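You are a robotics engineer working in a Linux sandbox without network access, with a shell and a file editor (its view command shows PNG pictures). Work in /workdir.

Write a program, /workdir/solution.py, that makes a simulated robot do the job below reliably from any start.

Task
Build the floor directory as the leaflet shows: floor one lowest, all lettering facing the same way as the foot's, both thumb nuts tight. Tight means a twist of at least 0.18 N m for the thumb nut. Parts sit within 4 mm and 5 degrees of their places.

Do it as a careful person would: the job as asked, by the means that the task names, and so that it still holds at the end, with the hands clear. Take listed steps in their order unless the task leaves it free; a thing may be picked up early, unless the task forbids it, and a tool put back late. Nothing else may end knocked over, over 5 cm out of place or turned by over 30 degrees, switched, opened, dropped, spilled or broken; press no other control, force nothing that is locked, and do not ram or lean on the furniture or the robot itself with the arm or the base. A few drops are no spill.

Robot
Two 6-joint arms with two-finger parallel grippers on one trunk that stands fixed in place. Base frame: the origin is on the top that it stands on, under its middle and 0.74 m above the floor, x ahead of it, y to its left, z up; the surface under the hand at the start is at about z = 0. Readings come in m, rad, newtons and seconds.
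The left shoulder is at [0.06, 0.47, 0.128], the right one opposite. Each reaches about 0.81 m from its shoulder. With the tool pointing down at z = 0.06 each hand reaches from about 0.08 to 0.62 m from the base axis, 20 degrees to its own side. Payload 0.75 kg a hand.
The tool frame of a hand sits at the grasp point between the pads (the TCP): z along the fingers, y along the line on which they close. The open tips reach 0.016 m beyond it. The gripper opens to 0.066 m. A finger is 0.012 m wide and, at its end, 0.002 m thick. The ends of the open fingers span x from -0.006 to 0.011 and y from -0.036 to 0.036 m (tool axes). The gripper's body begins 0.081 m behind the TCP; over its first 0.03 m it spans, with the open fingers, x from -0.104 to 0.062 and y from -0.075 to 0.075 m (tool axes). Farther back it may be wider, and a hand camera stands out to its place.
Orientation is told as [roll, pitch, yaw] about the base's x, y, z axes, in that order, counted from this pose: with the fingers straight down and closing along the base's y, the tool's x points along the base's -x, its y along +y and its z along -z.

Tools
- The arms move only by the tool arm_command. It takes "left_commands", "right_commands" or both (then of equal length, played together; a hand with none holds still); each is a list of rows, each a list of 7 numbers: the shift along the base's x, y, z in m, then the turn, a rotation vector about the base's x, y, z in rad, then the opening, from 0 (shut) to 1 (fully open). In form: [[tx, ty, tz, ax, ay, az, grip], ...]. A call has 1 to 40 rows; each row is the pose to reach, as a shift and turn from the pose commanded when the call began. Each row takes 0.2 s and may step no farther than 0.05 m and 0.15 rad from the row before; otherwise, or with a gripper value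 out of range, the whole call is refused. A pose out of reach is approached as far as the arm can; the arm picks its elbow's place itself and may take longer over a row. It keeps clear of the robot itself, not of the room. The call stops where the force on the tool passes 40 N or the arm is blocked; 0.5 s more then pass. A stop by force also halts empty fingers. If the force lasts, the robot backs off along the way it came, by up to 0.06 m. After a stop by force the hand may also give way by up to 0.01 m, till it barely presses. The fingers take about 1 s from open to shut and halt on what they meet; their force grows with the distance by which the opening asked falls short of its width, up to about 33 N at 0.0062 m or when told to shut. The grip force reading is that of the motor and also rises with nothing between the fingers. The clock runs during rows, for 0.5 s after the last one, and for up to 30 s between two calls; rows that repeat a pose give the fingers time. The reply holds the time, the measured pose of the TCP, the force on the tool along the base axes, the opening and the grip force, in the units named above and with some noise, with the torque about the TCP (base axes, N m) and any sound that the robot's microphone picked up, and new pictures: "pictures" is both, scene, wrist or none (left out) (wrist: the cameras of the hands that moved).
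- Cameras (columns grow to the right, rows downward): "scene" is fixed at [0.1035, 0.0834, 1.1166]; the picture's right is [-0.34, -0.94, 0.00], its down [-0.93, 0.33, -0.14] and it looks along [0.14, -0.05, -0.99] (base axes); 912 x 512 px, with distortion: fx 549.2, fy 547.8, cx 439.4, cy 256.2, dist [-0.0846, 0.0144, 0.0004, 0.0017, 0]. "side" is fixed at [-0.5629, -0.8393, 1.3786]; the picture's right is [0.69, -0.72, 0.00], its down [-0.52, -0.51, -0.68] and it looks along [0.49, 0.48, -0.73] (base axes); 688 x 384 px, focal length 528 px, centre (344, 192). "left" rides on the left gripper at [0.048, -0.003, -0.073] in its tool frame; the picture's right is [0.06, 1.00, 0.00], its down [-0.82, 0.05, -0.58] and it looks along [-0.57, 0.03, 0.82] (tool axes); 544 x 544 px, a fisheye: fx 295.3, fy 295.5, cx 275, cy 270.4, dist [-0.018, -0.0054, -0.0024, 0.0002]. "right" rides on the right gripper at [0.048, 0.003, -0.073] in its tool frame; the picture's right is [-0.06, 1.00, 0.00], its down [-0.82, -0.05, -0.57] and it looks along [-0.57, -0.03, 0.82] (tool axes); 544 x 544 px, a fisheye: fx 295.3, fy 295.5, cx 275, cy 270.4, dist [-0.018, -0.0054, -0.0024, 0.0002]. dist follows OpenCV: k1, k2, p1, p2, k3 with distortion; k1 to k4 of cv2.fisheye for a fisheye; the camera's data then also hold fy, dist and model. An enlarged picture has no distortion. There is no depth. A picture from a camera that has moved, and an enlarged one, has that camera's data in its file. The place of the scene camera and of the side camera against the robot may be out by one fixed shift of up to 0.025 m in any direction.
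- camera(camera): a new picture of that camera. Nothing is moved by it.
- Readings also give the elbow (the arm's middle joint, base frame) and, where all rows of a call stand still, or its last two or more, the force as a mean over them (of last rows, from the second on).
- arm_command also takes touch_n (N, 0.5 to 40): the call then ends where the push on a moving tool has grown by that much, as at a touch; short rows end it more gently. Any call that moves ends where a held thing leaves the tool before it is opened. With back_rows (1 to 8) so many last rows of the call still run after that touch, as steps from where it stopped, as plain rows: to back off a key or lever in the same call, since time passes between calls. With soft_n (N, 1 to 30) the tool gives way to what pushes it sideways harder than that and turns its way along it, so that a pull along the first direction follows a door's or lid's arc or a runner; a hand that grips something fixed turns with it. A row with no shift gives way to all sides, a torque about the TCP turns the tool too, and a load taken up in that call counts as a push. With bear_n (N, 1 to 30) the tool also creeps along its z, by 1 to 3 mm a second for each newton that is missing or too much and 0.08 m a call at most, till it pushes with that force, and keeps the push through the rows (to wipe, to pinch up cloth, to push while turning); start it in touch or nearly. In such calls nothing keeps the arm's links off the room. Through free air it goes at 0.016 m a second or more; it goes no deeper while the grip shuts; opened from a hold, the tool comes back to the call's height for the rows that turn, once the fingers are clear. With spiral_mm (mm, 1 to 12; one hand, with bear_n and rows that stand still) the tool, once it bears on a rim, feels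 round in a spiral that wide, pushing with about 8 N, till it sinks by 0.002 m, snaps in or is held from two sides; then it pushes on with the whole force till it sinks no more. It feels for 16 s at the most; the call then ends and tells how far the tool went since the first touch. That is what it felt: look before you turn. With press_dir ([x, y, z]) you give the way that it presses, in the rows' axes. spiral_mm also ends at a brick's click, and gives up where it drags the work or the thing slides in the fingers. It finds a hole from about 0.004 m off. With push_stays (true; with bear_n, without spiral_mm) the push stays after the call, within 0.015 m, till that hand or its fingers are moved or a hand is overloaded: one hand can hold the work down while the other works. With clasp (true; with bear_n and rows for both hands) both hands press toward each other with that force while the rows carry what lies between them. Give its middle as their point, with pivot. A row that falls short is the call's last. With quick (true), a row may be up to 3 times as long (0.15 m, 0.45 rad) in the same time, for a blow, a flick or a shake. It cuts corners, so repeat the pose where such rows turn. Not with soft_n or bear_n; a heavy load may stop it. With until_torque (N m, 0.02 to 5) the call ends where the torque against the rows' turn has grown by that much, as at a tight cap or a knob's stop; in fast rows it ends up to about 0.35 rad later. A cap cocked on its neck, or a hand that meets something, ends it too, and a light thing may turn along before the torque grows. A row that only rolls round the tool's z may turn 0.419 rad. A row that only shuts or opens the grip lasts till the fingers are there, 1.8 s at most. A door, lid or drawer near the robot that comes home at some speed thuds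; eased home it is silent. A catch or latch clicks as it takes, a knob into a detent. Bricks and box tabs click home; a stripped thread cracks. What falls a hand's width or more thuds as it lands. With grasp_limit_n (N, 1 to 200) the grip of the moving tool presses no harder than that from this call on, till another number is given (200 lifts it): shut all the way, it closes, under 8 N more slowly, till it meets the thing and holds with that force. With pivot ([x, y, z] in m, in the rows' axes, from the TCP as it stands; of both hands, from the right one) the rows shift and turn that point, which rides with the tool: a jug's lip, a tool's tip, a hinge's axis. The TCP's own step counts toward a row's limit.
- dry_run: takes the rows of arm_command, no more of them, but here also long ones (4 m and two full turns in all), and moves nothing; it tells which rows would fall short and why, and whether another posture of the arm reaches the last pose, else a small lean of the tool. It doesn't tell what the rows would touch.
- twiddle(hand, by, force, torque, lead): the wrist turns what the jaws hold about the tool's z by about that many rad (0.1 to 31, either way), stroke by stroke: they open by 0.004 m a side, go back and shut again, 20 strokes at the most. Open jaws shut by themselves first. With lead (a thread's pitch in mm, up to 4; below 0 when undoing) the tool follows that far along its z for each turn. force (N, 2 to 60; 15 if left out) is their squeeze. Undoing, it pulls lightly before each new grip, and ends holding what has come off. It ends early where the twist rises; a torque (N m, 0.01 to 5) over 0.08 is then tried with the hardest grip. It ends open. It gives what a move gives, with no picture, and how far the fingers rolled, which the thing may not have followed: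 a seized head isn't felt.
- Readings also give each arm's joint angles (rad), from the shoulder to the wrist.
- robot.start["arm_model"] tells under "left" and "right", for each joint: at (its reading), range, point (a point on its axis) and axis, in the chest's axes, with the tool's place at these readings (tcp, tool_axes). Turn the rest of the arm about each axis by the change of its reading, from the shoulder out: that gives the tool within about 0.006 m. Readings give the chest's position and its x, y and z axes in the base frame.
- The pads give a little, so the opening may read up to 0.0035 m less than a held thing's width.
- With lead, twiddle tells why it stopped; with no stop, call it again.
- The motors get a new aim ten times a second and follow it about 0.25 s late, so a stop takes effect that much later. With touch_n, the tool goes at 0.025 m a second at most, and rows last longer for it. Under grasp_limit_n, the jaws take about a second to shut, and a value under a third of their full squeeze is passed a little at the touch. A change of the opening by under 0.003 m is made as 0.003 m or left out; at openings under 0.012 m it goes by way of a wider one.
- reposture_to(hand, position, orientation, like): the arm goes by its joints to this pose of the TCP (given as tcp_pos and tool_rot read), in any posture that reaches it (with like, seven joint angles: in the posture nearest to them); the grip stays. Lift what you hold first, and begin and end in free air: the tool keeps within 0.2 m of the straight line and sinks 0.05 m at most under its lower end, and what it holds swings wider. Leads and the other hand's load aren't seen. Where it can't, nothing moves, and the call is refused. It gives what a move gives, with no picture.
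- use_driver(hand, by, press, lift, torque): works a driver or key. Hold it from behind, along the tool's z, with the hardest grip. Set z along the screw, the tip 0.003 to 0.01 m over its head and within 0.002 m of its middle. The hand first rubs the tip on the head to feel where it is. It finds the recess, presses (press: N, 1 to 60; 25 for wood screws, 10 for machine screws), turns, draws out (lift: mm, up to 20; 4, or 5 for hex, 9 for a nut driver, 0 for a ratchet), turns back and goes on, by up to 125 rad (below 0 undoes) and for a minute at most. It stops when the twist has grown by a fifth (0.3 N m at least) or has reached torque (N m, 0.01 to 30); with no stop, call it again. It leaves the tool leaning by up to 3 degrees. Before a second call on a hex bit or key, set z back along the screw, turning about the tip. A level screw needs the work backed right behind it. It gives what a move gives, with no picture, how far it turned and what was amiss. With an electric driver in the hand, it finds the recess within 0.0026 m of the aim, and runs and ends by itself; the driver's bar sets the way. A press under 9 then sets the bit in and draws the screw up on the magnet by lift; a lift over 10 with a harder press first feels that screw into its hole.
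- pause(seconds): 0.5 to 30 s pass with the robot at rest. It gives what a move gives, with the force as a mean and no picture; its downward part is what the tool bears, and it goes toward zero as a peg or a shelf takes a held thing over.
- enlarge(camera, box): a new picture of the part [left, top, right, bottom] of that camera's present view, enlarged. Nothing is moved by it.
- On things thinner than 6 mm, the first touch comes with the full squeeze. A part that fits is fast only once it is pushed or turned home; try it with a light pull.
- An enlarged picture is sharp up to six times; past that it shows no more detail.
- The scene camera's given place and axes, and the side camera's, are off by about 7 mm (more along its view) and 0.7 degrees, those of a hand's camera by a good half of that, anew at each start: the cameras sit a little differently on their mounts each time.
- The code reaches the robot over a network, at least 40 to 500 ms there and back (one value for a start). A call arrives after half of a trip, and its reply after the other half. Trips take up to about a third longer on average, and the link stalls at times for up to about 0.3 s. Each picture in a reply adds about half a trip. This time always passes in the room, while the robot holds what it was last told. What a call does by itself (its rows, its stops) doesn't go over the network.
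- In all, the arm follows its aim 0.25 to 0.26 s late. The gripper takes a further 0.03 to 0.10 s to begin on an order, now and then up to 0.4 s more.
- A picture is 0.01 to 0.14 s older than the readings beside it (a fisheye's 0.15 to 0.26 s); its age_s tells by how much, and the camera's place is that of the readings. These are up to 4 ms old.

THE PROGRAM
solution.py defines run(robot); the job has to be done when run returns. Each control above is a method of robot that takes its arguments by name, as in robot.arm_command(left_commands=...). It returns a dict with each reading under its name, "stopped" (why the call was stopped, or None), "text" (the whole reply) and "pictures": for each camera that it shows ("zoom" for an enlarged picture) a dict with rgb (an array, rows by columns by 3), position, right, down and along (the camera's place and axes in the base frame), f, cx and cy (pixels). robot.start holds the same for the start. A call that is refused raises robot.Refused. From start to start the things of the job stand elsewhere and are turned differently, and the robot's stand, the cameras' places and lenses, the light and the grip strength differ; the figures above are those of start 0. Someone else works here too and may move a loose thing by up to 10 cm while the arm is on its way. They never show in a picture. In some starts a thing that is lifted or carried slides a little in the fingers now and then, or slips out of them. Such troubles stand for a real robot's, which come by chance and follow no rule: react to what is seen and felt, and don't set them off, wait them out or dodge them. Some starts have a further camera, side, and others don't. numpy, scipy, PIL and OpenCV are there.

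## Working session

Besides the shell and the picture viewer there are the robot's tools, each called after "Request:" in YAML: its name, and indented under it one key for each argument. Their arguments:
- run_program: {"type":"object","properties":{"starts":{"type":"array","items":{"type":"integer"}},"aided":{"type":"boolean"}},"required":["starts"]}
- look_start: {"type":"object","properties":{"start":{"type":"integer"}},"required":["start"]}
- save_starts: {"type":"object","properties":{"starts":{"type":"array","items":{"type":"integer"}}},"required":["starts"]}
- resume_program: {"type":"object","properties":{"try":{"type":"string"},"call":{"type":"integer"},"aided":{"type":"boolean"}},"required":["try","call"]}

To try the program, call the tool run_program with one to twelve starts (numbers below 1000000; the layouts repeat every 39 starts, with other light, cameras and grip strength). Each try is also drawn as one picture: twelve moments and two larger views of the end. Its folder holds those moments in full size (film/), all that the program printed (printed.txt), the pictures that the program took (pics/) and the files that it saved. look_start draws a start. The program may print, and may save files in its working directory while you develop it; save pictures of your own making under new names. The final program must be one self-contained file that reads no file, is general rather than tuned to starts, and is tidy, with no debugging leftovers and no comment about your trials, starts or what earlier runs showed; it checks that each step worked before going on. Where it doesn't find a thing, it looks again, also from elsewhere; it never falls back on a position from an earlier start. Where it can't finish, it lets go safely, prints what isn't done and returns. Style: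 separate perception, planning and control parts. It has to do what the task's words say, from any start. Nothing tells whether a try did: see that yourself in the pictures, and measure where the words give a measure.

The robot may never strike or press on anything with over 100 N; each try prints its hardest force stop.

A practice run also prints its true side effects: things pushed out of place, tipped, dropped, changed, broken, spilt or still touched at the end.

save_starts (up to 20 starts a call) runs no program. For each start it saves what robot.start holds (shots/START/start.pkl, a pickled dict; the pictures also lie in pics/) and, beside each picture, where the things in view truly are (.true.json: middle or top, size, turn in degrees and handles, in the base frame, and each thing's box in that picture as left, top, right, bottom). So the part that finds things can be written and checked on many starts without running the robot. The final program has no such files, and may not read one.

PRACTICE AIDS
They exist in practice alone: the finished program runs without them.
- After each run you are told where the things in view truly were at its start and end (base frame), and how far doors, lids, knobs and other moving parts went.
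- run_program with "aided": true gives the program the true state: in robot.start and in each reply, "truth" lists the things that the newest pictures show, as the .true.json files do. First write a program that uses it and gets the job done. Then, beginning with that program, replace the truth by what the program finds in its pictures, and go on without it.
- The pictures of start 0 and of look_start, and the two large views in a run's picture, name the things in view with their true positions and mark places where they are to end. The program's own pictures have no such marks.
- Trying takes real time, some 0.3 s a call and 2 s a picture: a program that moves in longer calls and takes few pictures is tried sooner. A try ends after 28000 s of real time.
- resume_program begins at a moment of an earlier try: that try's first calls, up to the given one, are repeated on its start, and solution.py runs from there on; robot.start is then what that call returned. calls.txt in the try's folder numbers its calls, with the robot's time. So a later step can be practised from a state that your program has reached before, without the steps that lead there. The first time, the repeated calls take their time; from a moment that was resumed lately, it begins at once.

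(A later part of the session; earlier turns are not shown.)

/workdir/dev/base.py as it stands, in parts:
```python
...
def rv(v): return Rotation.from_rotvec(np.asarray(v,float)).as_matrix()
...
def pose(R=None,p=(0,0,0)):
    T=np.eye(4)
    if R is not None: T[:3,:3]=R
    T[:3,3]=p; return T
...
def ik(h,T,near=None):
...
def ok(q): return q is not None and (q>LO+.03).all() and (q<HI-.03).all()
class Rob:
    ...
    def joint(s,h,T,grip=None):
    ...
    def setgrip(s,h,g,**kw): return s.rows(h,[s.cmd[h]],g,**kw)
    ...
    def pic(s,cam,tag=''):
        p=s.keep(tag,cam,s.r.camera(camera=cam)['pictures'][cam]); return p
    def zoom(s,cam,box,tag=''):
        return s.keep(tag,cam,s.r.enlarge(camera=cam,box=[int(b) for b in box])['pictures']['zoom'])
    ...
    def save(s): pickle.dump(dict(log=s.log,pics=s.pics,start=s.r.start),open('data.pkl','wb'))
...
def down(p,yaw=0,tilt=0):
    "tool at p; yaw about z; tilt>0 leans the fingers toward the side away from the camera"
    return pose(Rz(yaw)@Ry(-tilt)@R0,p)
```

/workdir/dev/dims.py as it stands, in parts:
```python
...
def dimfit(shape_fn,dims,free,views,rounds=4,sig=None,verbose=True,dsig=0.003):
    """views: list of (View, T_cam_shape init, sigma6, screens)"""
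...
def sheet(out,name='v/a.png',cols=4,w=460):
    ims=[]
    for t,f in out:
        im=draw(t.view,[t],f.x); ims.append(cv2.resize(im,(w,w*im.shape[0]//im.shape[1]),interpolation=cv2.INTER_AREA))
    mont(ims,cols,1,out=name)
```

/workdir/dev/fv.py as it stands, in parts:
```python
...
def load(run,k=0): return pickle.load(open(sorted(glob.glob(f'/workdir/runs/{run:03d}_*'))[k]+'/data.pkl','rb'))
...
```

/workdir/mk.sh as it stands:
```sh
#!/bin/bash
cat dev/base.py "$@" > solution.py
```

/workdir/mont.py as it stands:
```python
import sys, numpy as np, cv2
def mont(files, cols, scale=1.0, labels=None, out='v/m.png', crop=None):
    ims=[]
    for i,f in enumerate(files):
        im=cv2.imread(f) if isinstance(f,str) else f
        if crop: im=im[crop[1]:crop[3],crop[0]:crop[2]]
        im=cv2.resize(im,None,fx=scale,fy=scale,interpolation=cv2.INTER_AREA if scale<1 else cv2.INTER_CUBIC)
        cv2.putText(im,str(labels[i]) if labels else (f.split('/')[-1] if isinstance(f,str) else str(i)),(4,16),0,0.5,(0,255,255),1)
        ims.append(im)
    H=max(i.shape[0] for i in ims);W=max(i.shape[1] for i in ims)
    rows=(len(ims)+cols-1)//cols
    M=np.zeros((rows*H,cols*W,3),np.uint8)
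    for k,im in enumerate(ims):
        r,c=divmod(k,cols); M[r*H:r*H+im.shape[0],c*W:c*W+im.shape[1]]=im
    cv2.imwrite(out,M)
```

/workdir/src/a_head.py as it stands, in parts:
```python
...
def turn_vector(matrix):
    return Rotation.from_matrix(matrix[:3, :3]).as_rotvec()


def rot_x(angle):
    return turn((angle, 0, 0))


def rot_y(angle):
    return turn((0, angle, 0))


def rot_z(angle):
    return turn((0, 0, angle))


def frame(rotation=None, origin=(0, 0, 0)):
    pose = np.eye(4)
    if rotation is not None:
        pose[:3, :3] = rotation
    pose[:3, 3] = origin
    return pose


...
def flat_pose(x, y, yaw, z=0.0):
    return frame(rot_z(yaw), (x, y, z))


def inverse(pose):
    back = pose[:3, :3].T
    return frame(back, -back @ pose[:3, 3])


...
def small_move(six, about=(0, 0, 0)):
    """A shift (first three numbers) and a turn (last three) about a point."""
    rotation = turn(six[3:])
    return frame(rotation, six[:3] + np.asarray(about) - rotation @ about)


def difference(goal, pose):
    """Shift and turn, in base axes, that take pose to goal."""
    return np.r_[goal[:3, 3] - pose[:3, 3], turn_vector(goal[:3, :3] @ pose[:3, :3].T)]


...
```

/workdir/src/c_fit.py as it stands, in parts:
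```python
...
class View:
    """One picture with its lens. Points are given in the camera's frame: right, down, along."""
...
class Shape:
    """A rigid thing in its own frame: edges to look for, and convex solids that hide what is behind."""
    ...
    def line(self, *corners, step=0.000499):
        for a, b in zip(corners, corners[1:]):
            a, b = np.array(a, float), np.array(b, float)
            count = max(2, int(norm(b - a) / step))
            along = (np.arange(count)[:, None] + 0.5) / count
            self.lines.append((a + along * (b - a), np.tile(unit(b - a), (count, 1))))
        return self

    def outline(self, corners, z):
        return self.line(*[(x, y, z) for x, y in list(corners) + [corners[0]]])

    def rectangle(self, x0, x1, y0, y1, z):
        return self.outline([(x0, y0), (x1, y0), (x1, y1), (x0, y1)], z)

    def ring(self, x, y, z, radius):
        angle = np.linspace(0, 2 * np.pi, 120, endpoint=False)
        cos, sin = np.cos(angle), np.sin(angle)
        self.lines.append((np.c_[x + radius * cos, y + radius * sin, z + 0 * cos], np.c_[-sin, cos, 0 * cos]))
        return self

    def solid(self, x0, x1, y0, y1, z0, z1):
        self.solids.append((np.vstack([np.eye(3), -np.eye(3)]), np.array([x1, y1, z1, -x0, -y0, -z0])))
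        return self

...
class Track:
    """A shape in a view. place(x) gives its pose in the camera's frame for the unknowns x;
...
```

View /workdir/v/a.png

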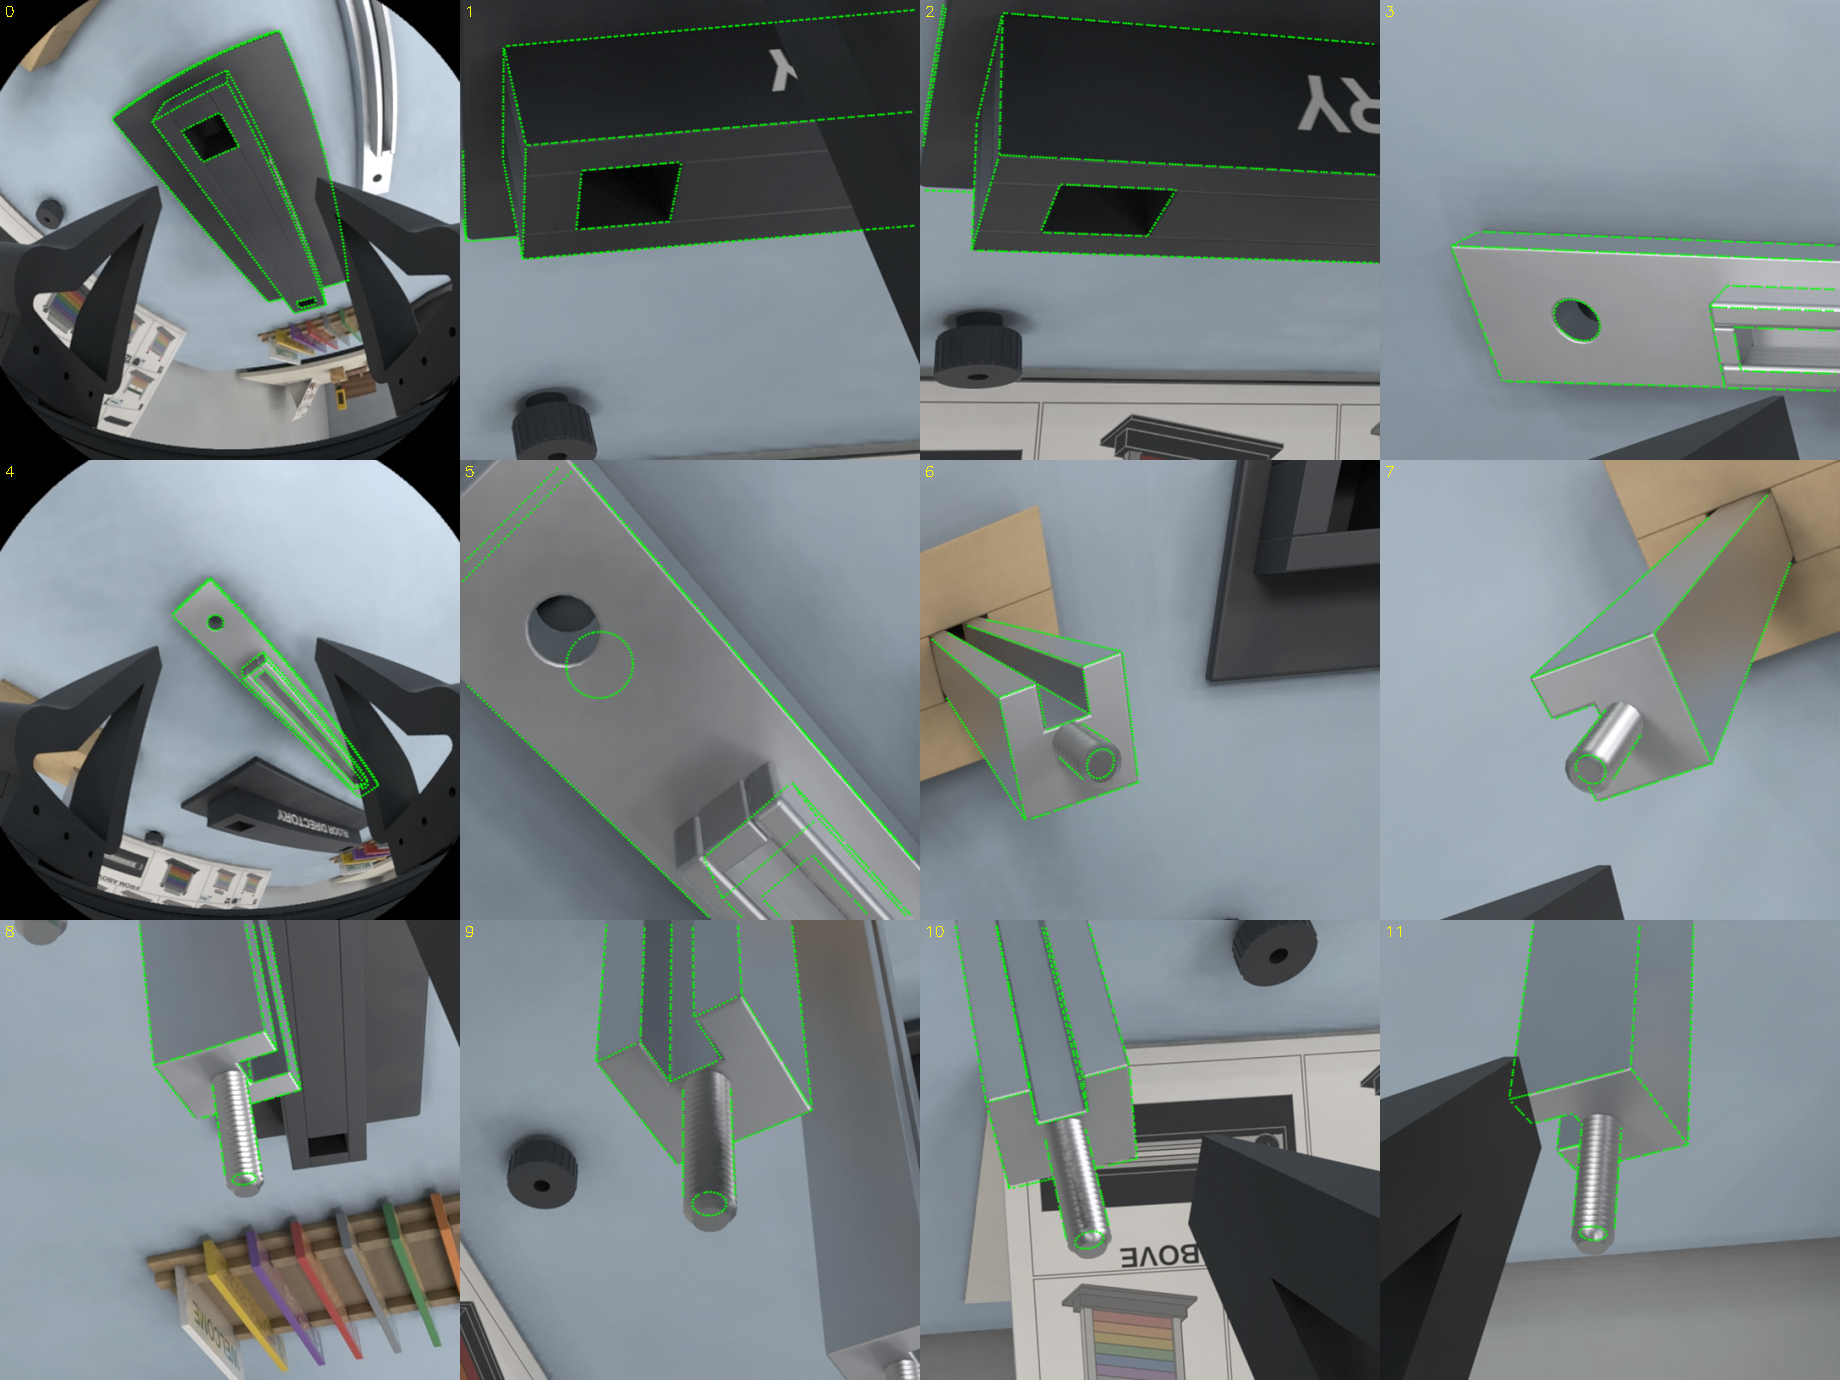

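```bash
cd /workdir; cat > dev/m3.py <<'E'
from dims import *
d=load(5); P=d['pics']
def post(h,gw,gd,top,r,tip,rt):
    c=[(-h,-h),(h,-h),(h,-gw),(h-gd,-gw),(h-gd,gw),(h,gw),(h,h),(-h,h)]
    f=Shape().outline(c,top)
    for x,y in c: f.line((x,y,.024),(x,y,top))
    f.solid(-h,h-gd,-h,h,0,top).solid(-h,h,gw,h,0,top).solid(-h,h,-h,-gw,0,top)
    return f.rod(r,top,tip-.001).ring(0,0,tip,rt)
F=Shape().box(-.14,.14,-.055,.055,0,.008).box(-.13,.13,-.02,.02,.008,.036)
for q in(-.108,.108): F.rectangle(q-.0104,q+.0104,-.0104,.0104,.036)
TF=flat_pose(.33,.03,-90*DEG)
TA=flat_pose(.367,-.211,-166*DEG,.006);TB=flat_pose(.384,-.279,-76*DEG,.006)
vs=[];hv=[]
for k in (6,9,12):
    v=View(P[k]); sgc=np.r_[[.006]*3,[.03]*3]; S=post(.01,.0037,.007,.2115,.003,.2335,.002)
    H=Shape().box(-.07,.07,-.035,.035,0,.03); TH=flat_pose(.376,-.245,-76*DEG)
    cam=lambda x:inverse(v.given@small_move(x*sgc))
    ts=[Track(v,S,lambda x:cam(x)@TA),Track(v,S,lambda x:cam(x)@TB),Track(v,F,lambda x:cam(x)@TF),Track(v,H,lambda x:cam(x)@TH)]
    f=Fit(ts,6); dd=difference(inverse(cam(f.x)),v.given); print(k,f.match,(dd[:3]*1000).round(1),(dd[3:]/DEG).round(2))
    for j,T in ((1,TA),(2,TB)): vs.append((View(P[k+j]),cam(f.x)@T,[.001]*3+[.003]*3,None))
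dm,po,o3=dimfit(post,dict(h=.01,gw=.0037,gd=.007,top=.2115,r=.003,tip=.2335,rt=.002),['gw','gd','tip','r','rt'],vs,6)
def V(i,T,sg): v=View(P[i]); return (v,inverse(v.given)@T,sg,None)
def nut(R,z0,r,rh,top):
    return Shape().rod(R,z0,top).ring(0,0,top,R).ring(0,0,z0,R).rod(r,0,z0).ring(0,0,0,r).ring(0,0,top,rh)
sg=[.006]*3+[.02]*3
vs=[V(27,flat_pose(.08,-.247,0),sg)]+[V(i,flat_pose(.5,-.082,0),[.012]*3+[.02]*3) for i in (11,13,17,23)]
dm,po,o4=dimfit(nut,dict(R=.0133,z0=.005,r=.007,rh=.003,top=.018),['z0','r','rh','top'],vs,6)
def rack(cx,cw,cz,sw,pz,L,t):
    f=Shape().box(-.085,.085,-.125,.125,0,pz)
    ys=[-.125]+[y+s*sw for y in np.arange(8)*.03-.105 for s in(-1,1)]+[.125]
    for x in(-cx,cx):
        for a,b in zip(ys[::2],ys[1::2]): f.box(x-cw,x+cw,a,b,pz,cz,bottom=False)
    for y in np.arange(7)*.03-.105: f.box(-L,L,y-t,y+t,.006,.032)
    return f.box(-.075,.075,.105-t,.105+t,.006,.051)
vs=[V(i,flat_pose(.32,.385,-80*DEG),[.006]*3+[.025]*3) for i in (28,30,32,36)]
dm,po,o5=dimfit(rack,dict(cx=.062,cw=.007,cz=.014,sw=.0038,pz=.006,L=.104,t=.003),['cx','cw','cz','sw','pz','L','t'],vs,6)
sheet(o3[2:5]+o4+o5)
E
python3 dev/m3.py
```

```text
6 [0.8193 0.8088 0.9787 0.7619] [-5.9  1.2  1.5] [ 1.58 -1.33 -0.78]
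9 [0.9079 0.8418 0.651  0.8144] [-2.3  0.2  3.2] [ 0.57 -1.58 -1.19]
12 [0.9186 0.7963 0.9496 0.8791] [-6.7  2.5  3.5] [ 2.31 -0.72 -0.22]
{'gw': ((3.67), 0.02), 'gd': ((7.06), 0.04), 'tip': ((233.97), 0.05), 'r': ((2.98), 0.01), 'rt': ((2.02), 0.03)} [0.88, 0.94, 0.88, 0.89, 0.82, 0.84]
{'z0': ((6.07), 0.18), 'r': ((7.36), 0.19), 'rh': ((3.08), 0.13), 'top': ((17.59), 0.19)} [0.05, 0.96, 0.95, 0.96, 0.95]
{'cx': ((62.11), 0.09), 'cw': ((6.85), 0.05), 'cz': ((13.74), 0.19), 'sw': ((3.99), 0.09), 'pz': ((5.52), 0.23), 'L': ((103.69), 0.16), 't': ((2.82), 0.02)} [0.85, 0.81, 0.91, 0.93]
```

View /workdir/v/a.png

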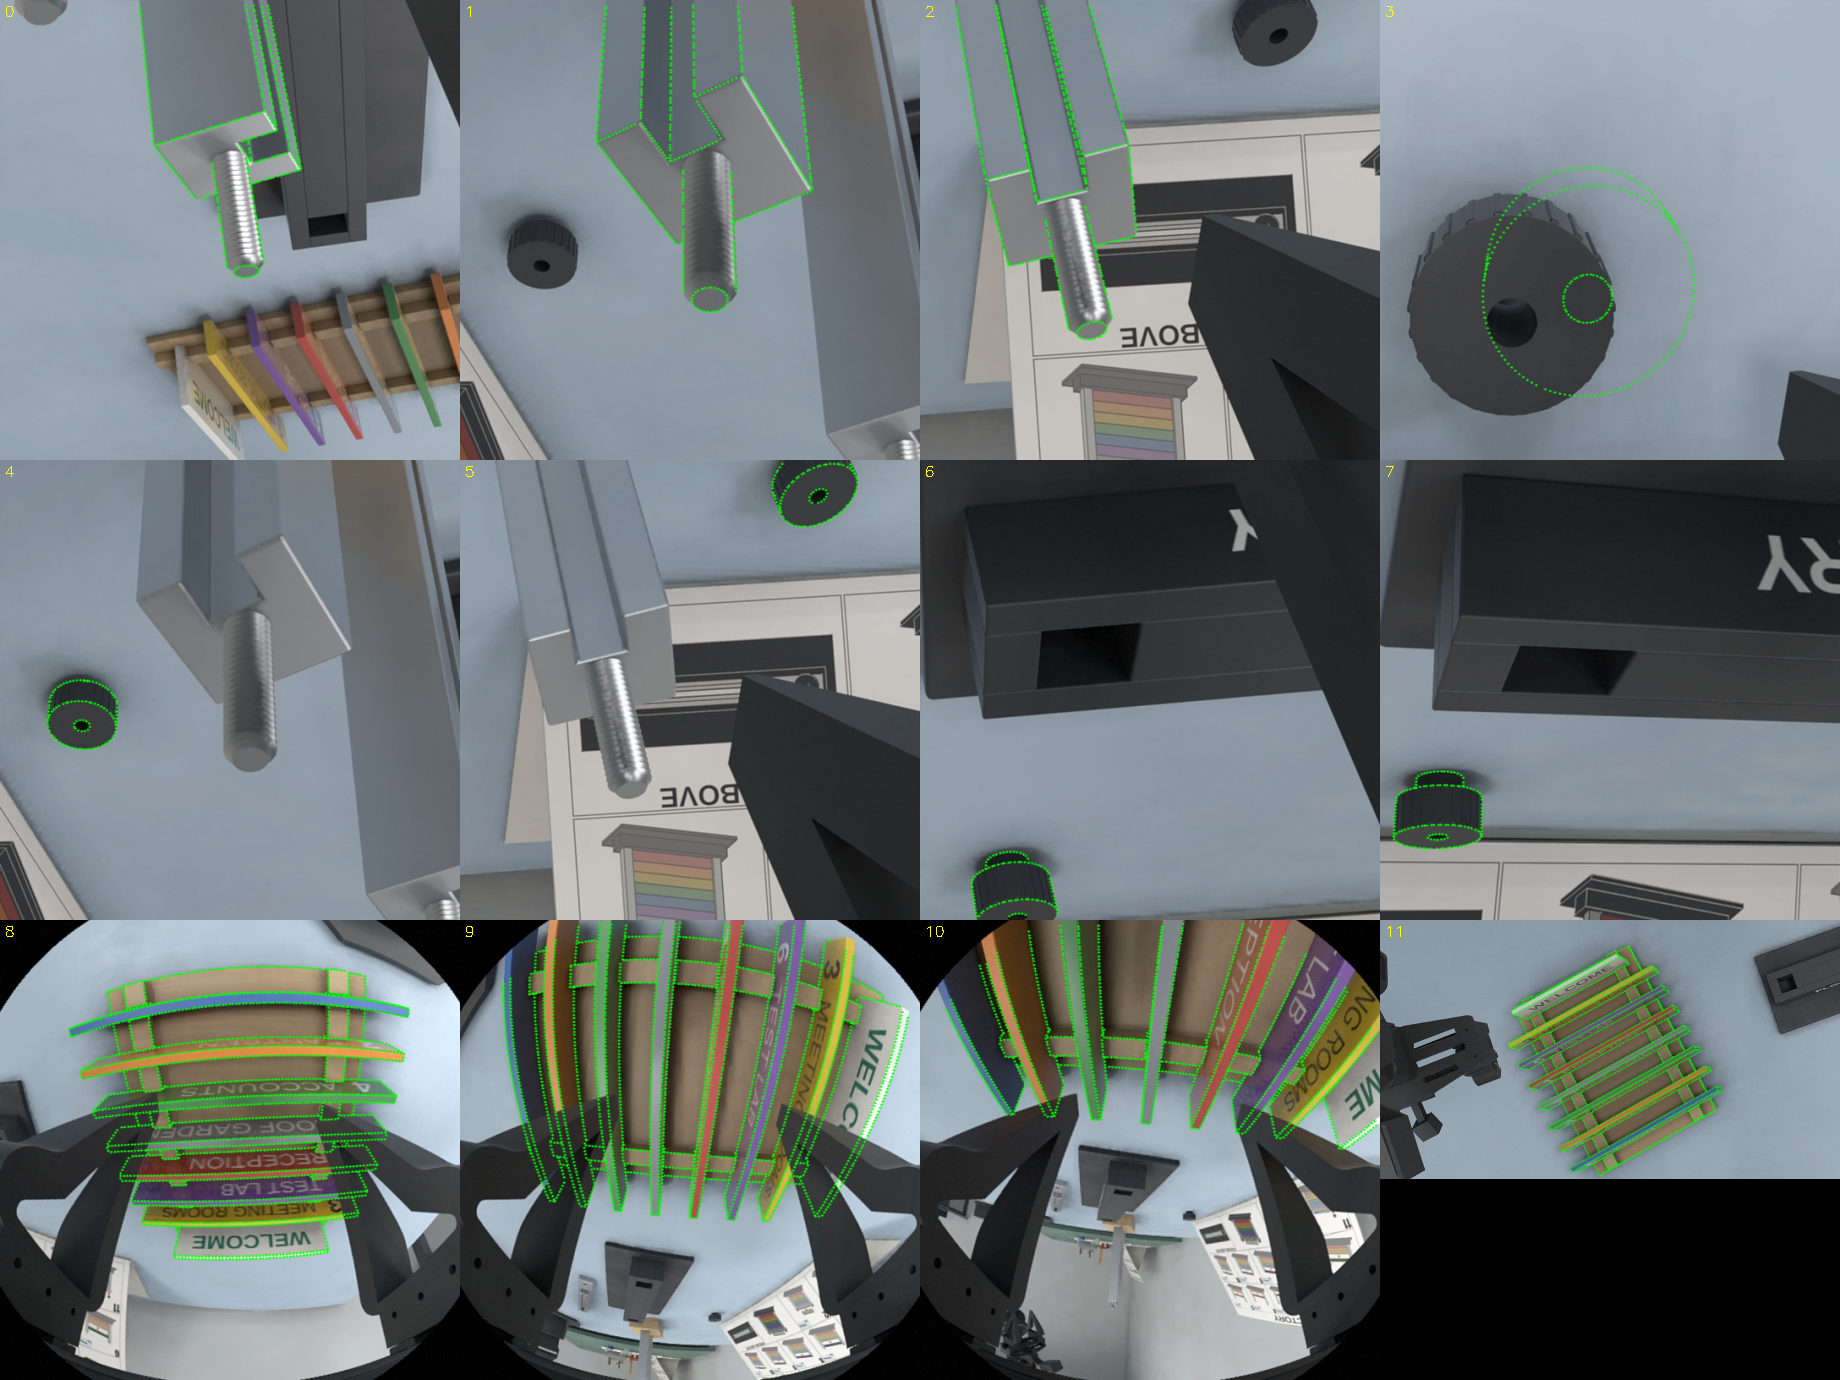

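```bash
cd /workdir; cat > dev/m4.py <<'E'
from fv import *
ims=[];acc=0
for h in HANDS:
    E=[]
    for i in range(39):
        d=pickle.load(open(f'shots/{i}/start.pkl','rb')); p=d['pictures'][h]; v=View(p)
        r=d[h+'_tool_rot']; T=frame(rot_z(r[2])@rot_y(r[1])@rot_x(r[0])@DOWN,d[h+'_tcp_pos']); M=inverse(T)@v.given
        if i<4 or i>36: print(h,i,M[:3,3],M[:3,:3].T.ravel(),p['f'],p['cx'],p['cy'],p['dist'])
        E.append((v.rgb.max(2)<60).astype(float))
    ims.append(cv2.cvtColor((np.mean(E,0)*255).astype(np.uint8),cv2.COLOR_GRAY2BGR))
d=load(5); ims.append((255*(d['pics'][26]['rgb'][...,::-1]/255)**.5).astype(np.uint8))
mont(ims,3,1.15,out='v/a.png')
E
python3 dev/m4.py
```

```text
left 0 [ 0.0476 -0.0034 -0.0723] [ 0.0587  0.9983 -0.0009 -0.8165  0.0474 -0.5753 -0.5743  0.0345  0.8179] 295.3 275.0 270.4 [-0.018  -0.0054 -0.0024  0.0002]
left 1 [ 0.0486 -0.0025 -0.0722] [ 0.0616  0.9981  0.0008 -0.8158  0.0508 -0.5761 -0.5751  0.0348  0.8174] 295.3 275.0 270.4 [-0.018  -0.0054 -0.0024  0.0002]
left 2 [ 0.0483 -0.002  -0.0726] [ 0.0576  0.9983  0.0006 -0.8164  0.0474 -0.5755 -0.5746  0.0327  0.8178] 295.3 275.0 270.4 [-0.018  -0.0054 -0.0024  0.0002]
left 3 [ 0.0475 -0.0039 -0.0722] [ 0.0597  0.9982 -0.0002 -0.8161  0.0487 -0.5759 -0.5748  0.0346  0.8175] 295.3 275.0 270.4 [-0.018  -0.0054 -0.0024  0.0002]
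left 37 [ 0.0484 -0.0022 -0.0724] [ 0.0608  0.9981  0.0023 -0.8159  0.0511 -0.576  -0.575   0.0331  0.8175] 295.3 275.0 270.4 [-0.018  -0.0054 -0.0024  0.0002]
left 38 [ 0.0477 -0.0038 -0.0724] [ 0.0607  0.9982 -0.0003 -0.8177  0.0495 -0.5735 -0.5724  0.0351  0.8192] 295.3 275.0 270.4 [-0.018  -0.0054 -0.0024  0.0002]
right 0 [ 0.0476  0.0027 -0.0736] [-0.0599  0.9982 -0.0005 -0.8175 -0.0494 -0.5738 -0.5728 -0.034   0.819 ] 295.3 275.0 270.4 [-0.018  -0.0054 -0.0024  0.0002]
right 1 [ 0.0483  0.0027 -0.0734] [-0.0587  0.9983 -0.     -0.8161 -0.048  -0.5759 -0.575  -0.0338  0.8175] 295.3 275.0 270.4 [-0.018  -0.0054 -0.0024  0.0002]
right 2 [ 0.0478  0.0028 -0.0734] [-0.0616  0.9981 -0.0009 -0.8162 -0.0509 -0.5755 -0.5745 -0.0347  0.8178] 295.3 275.0 270.4 [-0.018  -0.0054 -0.0024  0.0002]
right 3 [ 0.0476  0.0029 -0.0732] [-0.0593  0.9982  0.0003 -0.8162 -0.0483 -0.5758 -0.5748 -0.0344  0.8176] 295.3 275.0 270.4 [-0.018  -0.0054 -0.0024  0.0002]
right 37 [ 0.0481  0.0026 -0.0734] [-0.0575  0.9983  0.0012 -0.8157 -0.0463 -0.5767 -0.5757 -0.0342  0.817 ] 295.3 275.0 270.4 [-0.018  -0.0054 -0.0024  0.0002]
right 38 [ 0.0474  0.0028 -0.0734] [-0.0599  0.9982  0.0002 -0.8176 -0.049  -0.5737 -0.5727 -0.0346  0.819 ] 295.3 275.0 270.4 [-0.018  -0.0054 -0.0024  0.0002]
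```

View /workdir/v/a.png

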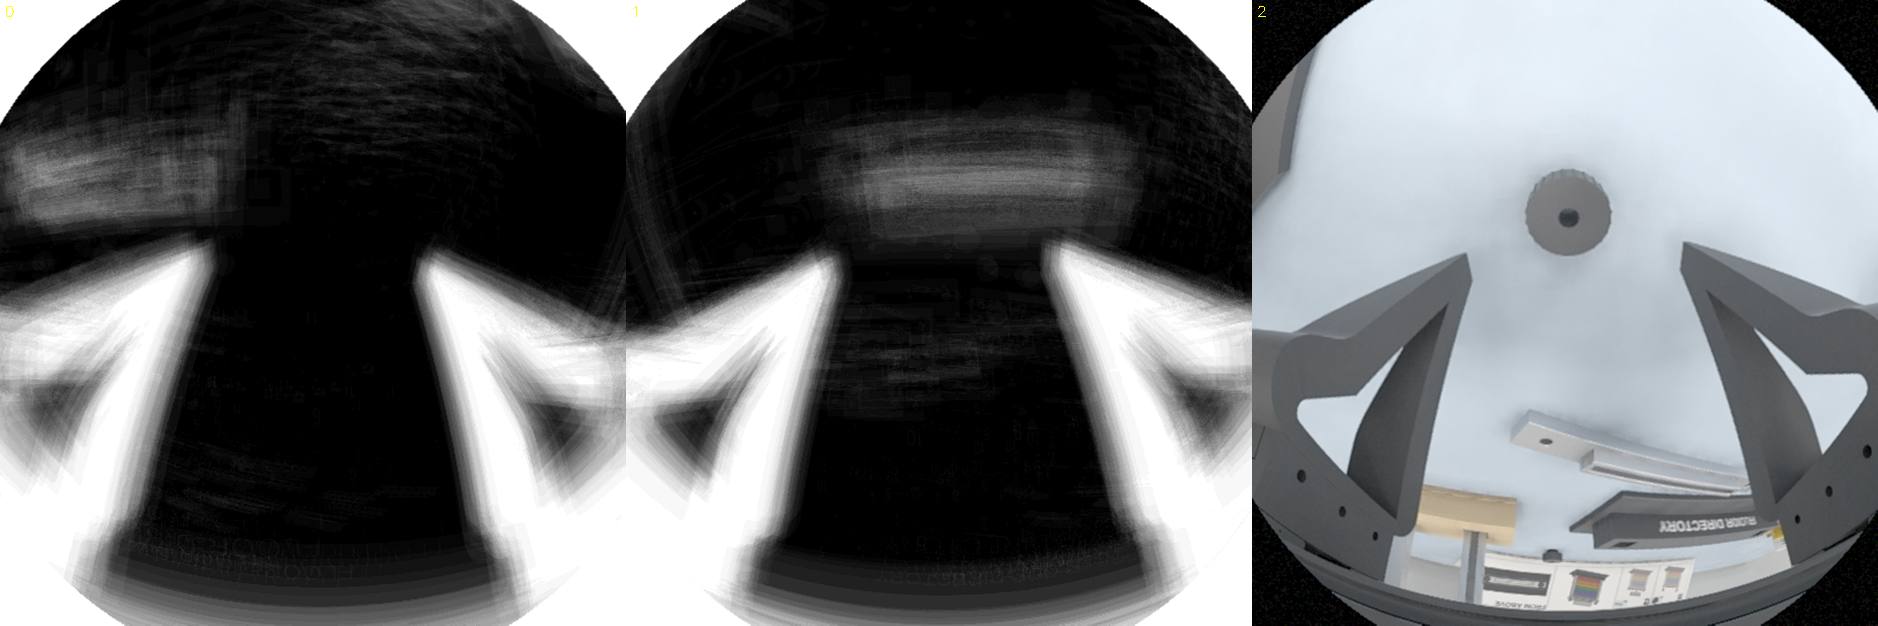

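```bash
cd /workdir; cat > exp/e2.py <<'E'
def run(robot):
    t0=time.time(); print('begin',time.strftime('%X'))
    b=Rob(robot); rng=np.random.default_rng(1)
    tr=robot.start['truth']; foot=np.array([x for x in tr if x['name']=='sign foot'][0]['centre'])
    for h in ('left','right'):
        s=1 if h=='left' else -1
        p=b.cmd[h][:3,3].copy(); p[2]=0.31; b.line(h,down(p))
        b.joint(h,down([0.33,0.52*s,0.30],0,0.0))
    for h in ('left','right'):
        s=1 if h=='left' else -1
        b.line(h,down([0.38,0.55*s,0.12],1.57*-s,0.0) if h=='left' else down([0.40,-0.52,0.2],0,-0.3))
        for g in (1,0.7,0.4,0.15,0):
            b.setgrip(h,g); b.pic(h,f'gap{g}'); b.zoom(h,[122,150,422,450],f'gapz{g}')
        b.setgrip(h,1)
        b.joint(h,down([0.33,0.52*s,0.30],0,0.0))
        n=0; poses=[]
        while n<12:
            z=rng.uniform(0.1,0.3) if h=='left' else rng.uniform(0.28,0.32)
            T=down(foot*[1,1,0]+[rng.uniform(-.06,.04),s*rng.uniform(-.02,.18),z],rng.choice([0,-s*1.57,-s*1.57,-s*0.8])+rng.uniform(-.3,.3),rng.uniform(-0.1,0.7))
            q=ik(h,T)
            if not ok(q) or q[2]<0.5 or abs(q[3])>1.5: continue
            b.joint(h,T); b.pic(h,f'pose{n}'); n+=1; poses.append(T)
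        T=down(foot*[1,1,0]+[0,s*0.14,0.12 if h=='left' else 0.27],-s*1.57,0.15)
        b.joint(h,T)
        for k,(dp,dr) in enumerate([([.02,0,0],[0,0,0]),([-.02,0,0],[0,0,0]),([0,0,0.02],[0,0,0.15]),([0,0,-0.02],[0,0,-0.15]),([0,0,0],[0.1,0.1,0]),([0,0,0],[-0.1,-0.1,0])]):
            b.line(h,pose(rv(dr)@T[:3,:3],T[:3,3]+dp)); b.line(h,T); b.pic(h,f'hyst{k}')
        b.joint(h,down([0.33,0.52*s,0.30],0,0.0))
    b.save(); print('end',time.strftime('%X'),time.time()-t0)
E
./mk.sh exp/e2.py
```

```text
(no output)
```

Request:
run_program:
  starts: [0,12,14,23]
  aided: true

```text
start 0: the program ran to its end; ended at 172 s after 128 calls; force stops 0; side effects: none; picture: runs/006_start0/film.png
truly, at the start (base frame, m): grooved post middle [0.367, -0.211, 0.123], turned -166.0 degrees; grooved post middle [0.384, -0.279, 0.123], turned -76.0 degrees; top rail middle [0.224, -0.096, 0.01], turned -97.0 degrees; floor slat middle [0.334, 0.388, 0.019], turned -80.0 degrees; floor slat middle [0.246, 0.373, 0.019], turned -80.0 degrees; floor slat middle [0.394, 0.398, 0.019], turned -80.0 degrees; floor slat middle [0.275, 0.378, 0.019], turned -80.0 degrees; floor slat middle [0.216, 0.368, 0.019], turned -80.0 degrees; floor slat middle [0.364, 0.393, 0.019], turned -80.0 degrees; floor slat middle [0.305, 0.383, 0.019], turned -80.0 degrees; welcome plate middle [0.423, 0.403, 0.029], turned -80.0 degrees; thumb nut middle [0.5, -0.082, 0.009], turned -103.0 degrees; thumb nut middle [0.08, -0.247, 0.009], turned 61.0 degrees; post holder middle [0.376, -0.245, 0.015], turned -76.0 degrees; slat holder middle [0.32, 0.385, 0.007], turned -80.0 degrees; sign foot middle [0.33, 0.03, 0.018], turned -90.0 degrees
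truly, at the end (base frame, m): grooved post middle [0.367, -0.211, 0.123], turned -166.0 degrees; grooved post middle [0.384, -0.279, 0.123], turned -76.0 degrees; top rail middle [0.224, -0.096, 0.01], turned -97.0 degrees; floor slat middle [0.334, 0.388, 0.019], turned -80.0 degrees; floor slat middle [0.246, 0.373, 0.019], turned -80.0 degrees; floor slat middle [0.394, 0.398, 0.019], turned -80.0 degrees; floor slat middle [0.275, 0.378, 0.019], turned -80.0 degrees; floor slat middle [0.216, 0.368, 0.019], turned -80.0 degrees; floor slat middle [0.364, 0.393, 0.019], turned -80.0 degrees; floor slat middle [0.305, 0.383, 0.019], turned -80.0 degrees; welcome plate middle [0.423, 0.403, 0.029], turned -80.0 degrees; thumb nut middle [0.5, -0.082, 0.009], turned -103.0 degrees; thumb nut middle [0.08, -0.247, 0.009], turned 61.0 degrees; slat holder middle [0.32, 0.385, 0.007], turned -80.0 degrees; post holder middle [0.376, -0.245, 0.015], turned -76.0 degrees
begin 11:57:22
end 12:00:32 189.76465225219727

start 12: the program ran to its end; ended at 115 s after 128 calls; force stops 0; side effects: none; picture: runs/006_start12/film.png
truly, at the start (base frame, m): grooved post middle [0.224, -0.255, 0.123], turned 171.0 degrees; grooved post middle [0.213, -0.324, 0.123], turned -99.0 degrees; top rail middle [0.418, -0.317, 0.01], turned -74.0 degrees; floor slat middle [0.31, 0.317, 0.019], turned -105.0 degrees; floor slat middle [0.223, 0.34, 0.019], turned -105.0 degrees; floor slat middle [0.368, 0.302, 0.019], turned -105.0 degrees; floor slat middle [0.252, 0.332, 0.019], turned -105.0 degrees; floor slat middle [0.194, 0.347, 0.019], turned -105.0 degrees; floor slat middle [0.339, 0.309, 0.019], turned -105.0 degrees; floor slat middle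 [0.281, 0.324, 0.019], turned -105.0 degrees; welcome plate middle [0.397, 0.294, 0.029], turned -105.0 degrees; thumb nut middle [0.436, -0.142, 0.009], turned 140.0 degrees; thumb nut middle [0.175, -0.148, 0.009], turned -32.0 degrees; slat holder middle [0.295, 0.321, 0.007], turned -105.0 degrees; post holder middle [0.218, -0.29, 0.015], turned -99.0 degrees; sign foot middle [0.28, 0.03, 0.018], turned -90.0 degrees
truly, at the end (base frame, m): grooved post middle [0.224, -0.255, 0.123], turned 171.0 degrees; grooved post middle [0.213, -0.324, 0.123], turned -99.0 degrees; top rail middle [0.418, -0.317, 0.01], turned -74.0 degrees; floor slat middle [0.31, 0.317, 0.019], turned -105.0 degrees; floor slat middle [0.223, 0.34, 0.019], turned -105.0 degrees; floor slat middle [0.368, 0.302, 0.019], turned -105.0 degrees; floor slat middle [0.252, 0.332, 0.019], turned -105.0 degrees; floor slat middle [0.194, 0.347, 0.019], turned -105.0 degrees; floor slat middle [0.339, 0.309, 0.019], turned -105.0 degrees; floor slat middle [0.281, 0.324, 0.019], turned -105.0 degrees; welcome plate middle [0.397, 0.294, 0.029], turned -105.0 degrees; thumb nut middle [0.436, -0.142, 0.009], turned 140.0 degrees; thumb nut middle [0.175, -0.148, 0.009], turned -32.0 degrees; slat holder middle [0.295, 0.321, 0.007], turned -105.0 degrees; post holder middle [0.218, -0.29, 0.015], turned -99.0 degrees
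begin 11:57:22
end 12:00:08 165.9277913570404

start 14: the program ran to its end; ended at 129 s after 128 calls; force stops 0; side effects: none; picture: runs/006_start14/film.png
truly, at the start (base frame, m): grooved post middle [0.192, -0.185, 0.123], turned 144.0 degrees; grooved post middle [0.151, -0.242, 0.123], turned -126.0 degrees; top rail middle [0.431, -0.25, 0.01], turned -113.0 degrees; floor slat middle [0.321, 0.327, 0.019], turned -100.0 degrees; floor slat middle [0.232, 0.342, 0.019], turned -100.0 degrees; floor slat middle [0.38, 0.317, 0.019], turned -100.0 degrees; floor slat middle [0.261, 0.337, 0.019], turned -100.0 degrees; floor slat middle [0.202, 0.347, 0.019], turned -100.0 degrees; floor slat middle [0.35, 0.322, 0.019], turned -100.0 degrees; floor slat middle [0.291, 0.332, 0.019], turned -100.0 degrees; welcome plate middle [0.409, 0.311, 0.029], turned -100.0 degrees; thumb nut middle [0.425, 0.055, 0.009], turned -102.0 degrees; thumb nut middle [0.275, -0.2, 0.009], turned 2.0 degrees; slat holder middle [0.306, 0.329, 0.007], turned -100.0 degrees; post holder middle [0.171, -0.214, 0.015], turned -126.0 degrees; sign foot middle [0.33, 0.03, 0.018], turned -90.0 degrees
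truly, at the end (base frame, m): grooved post middle [0.192, -0.185, 0.123], turned 144.0 degrees; grooved post middle [0.151, -0.242, 0.123], turned -126.0 degrees; top rail middle [0.431, -0.25, 0.01], turned -113.0 degrees; floor slat middle [0.321, 0.327, 0.019], turned -100.0 degrees; floor slat middle [0.232, 0.342, 0.019], turned -100.0 degrees; floor slat middle [0.38, 0.317, 0.019], turned -100.0 degrees; floor slat middle [0.261, 0.337, 0.019], turned -100.0 degrees; floor slat middle [0.202, 0.347, 0.019], turned -100.0 degrees; floor slat middle [0.35, 0.322, 0.019], turned -100.0 degrees; floor slat middle [0.291, 0.332, 0.019], turned -100.0 degrees; welcome plate middle [0.409, 0.311, 0.029], turned -100.0 degrees; thumb nut middle [0.425, 0.055, 0.009], turned -102.0 degrees; thumb nut middle [0.275, -0.2, 0.009], turned 2.0 degrees; slat holder middle [0.306, 0.329, 0.007], turned -100.0 degrees; post holder middle [0.171, -0.214, 0.015], turned -126.0 degrees
begin 11:57:20
end 12:00:14 174.29074692726135

start 23: the program ran to its end; ended at 127 s after 128 calls; force stops 0; side effects: none; picture: runs/006_start23/film.png
truly, at the start (base frame, m): grooved post middle [0.143, -0.218, 0.123], turned -153.0 degrees; grooved post middle [0.175, -0.28, 0.123], turned -63.0 degrees; top rail middle [0.478, -0.199, 0.01], turned 102.0 degrees; floor slat middle [0.327, 0.337, 0.019], turned -120.0 degrees; floor slat middle [0.249, 0.382, 0.019], turned -120.0 degrees; floor slat middle [0.379, 0.307, 0.019], turned -120.0 degrees; floor slat middle [0.275, 0.367, 0.019], turned -120.0 degrees; floor slat middle [0.223, 0.397, 0.019], turned -120.0 degrees; floor slat middle [0.353, 0.322, 0.019], turned -120.0 degrees; floor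 slat middle [0.301, 0.352, 0.019], turned -120.0 degrees; welcome plate middle [0.405, 0.292, 0.029], turned -120.0 degrees; thumb nut middle [0.424, -0.036, 0.009], turned 149.0 degrees; thumb nut middle [0.164, -0.092, 0.009], turned 123.0 degrees; slat holder middle [0.314, 0.345, 0.007], turned -120.0 degrees; post holder middle [0.159, -0.249, 0.015], turned -63.0 degrees; sign foot middle [0.33, 0.03, 0.018], turned -90.0 degrees
truly, at the end (base frame, m): grooved post middle [0.143, -0.218, 0.123], turned -153.0 degrees; grooved post middle [0.175, -0.28, 0.123], turned -63.0 degrees; top rail middle [0.478, -0.199, 0.01], turned 102.0 degrees; floor slat middle [0.327, 0.337, 0.019], turned -120.0 degrees; floor slat middle [0.249, 0.382, 0.019], turned -120.0 degrees; floor slat middle [0.379, 0.307, 0.019], turned -120.0 degrees; floor slat middle [0.275, 0.367, 0.019], turned -120.0 degrees; floor slat middle [0.223, 0.397, 0.019], turned -120.0 degrees; floor slat middle [0.353, 0.322, 0.019], turned -120.0 degrees; floor slat middle [0.301, 0.352, 0.019], turned -120.0 degrees; welcome plate middle [0.405, 0.292, 0.029], turned -120.0 degrees; thumb nut middle [0.424, -0.036, 0.009], turned 149.0 degrees; thumb nut middle [0.164, -0.092, 0.009], turned 123.0 degrees; slat holder middle [0.314, 0.345, 0.007], turned -120.0 degrees; post holder middle [0.159, -0.249, 0.015], turned -63.0 degrees
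begin 11:57:20
end 12:00:10 169.99048042297363
```

```bash
cd /workdir; ls runs; for d in $(ls -d runs/* | tail -4); do cat $d/printed.txt; done
```

```text
003_start7
004_start0
005_start0
006_start0
006_start12
006_start14
006_start23
begin 11:57:22
end 12:00:32 189.76465225219727
begin 11:57:22
end 12:00:08 165.9277913570404
begin 11:57:20
end 12:00:14 174.29074692726135
begin 11:57:20
end 12:00:10 169.99048042297363
```

```bash
cd /workdir; cat > dev/m5.py <<'E'
from fv import *
d=load(6,0); P=d['pics']
print([(i,p['tag'],p['cam'][0],p['gap'][p['cam']]) for i,p in enumerate(P) if 'gap' in p['tag'] and 'z' not in p['tag']])
for p in P[10:28:3]:
    M=inverse(p['T'][p['cam']])@View(p).given; print(M[:3,3],turn_vector(M))
ims=[]
for i in (28,30,32):
    im=(255*(P[i]['rgb'][...,::-1]/255)**.45).astype(np.uint8); im=cv2.resize(im[190:544,0:330],None,fx=2,fy=2,interpolation=cv2.INTER_CUBIC)
    for k in range(0,330,20): cv2.putText(im,str(k),(2*k-8,18),0,.33,(0,0,255)); cv2.line(im,(2*k,0),(2*k,6),(0,0,255))
    for k in range(200,544,20): cv2.putText(im,str(k),(8,2*(k-190)+4),0,.33,(0,0,255)); cv2.line(im,(0,2*(k-190)),(6,2*(k-190)),(0,0,255))
    ims.append(im)
mont(ims,3,1,out='v/a.png')
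E
python3 dev/m5.py
```

```text
[(0, 'gap1', 'l', 0.066), (2, 'gap0.7', 'l', 0.046), (4, 'gap0.4', 'l', 0.026), (6, 'gap0.15', 'l', 0.01), (8, 'gap0', 'l', 0.0), (28, 'gap1', 'r', 0.066), (30, 'gap0.7', 'r', 0.046), (32, 'gap0.4', 'r', 0.026), (34, 'gap0.15', 'r', 0.01), (36, 'gap0', 'r', 0.0)]
[ 0.0466 -0.004  -0.0721] [-0.4894 -0.4624  1.4605]
[ 0.0468 -0.0028 -0.0723] [-0.4899 -0.4617  1.4607]
[ 0.0477 -0.0028 -0.0735] [-0.4881 -0.4597  1.4595]
[ 0.0468 -0.0037 -0.0725] [-0.4892 -0.4575  1.4606]
[ 0.047  -0.003  -0.0726] [-0.4873 -0.4612  1.4607]
[ 0.0466 -0.0023 -0.0732] [-0.4874 -0.4628  1.4604]
```

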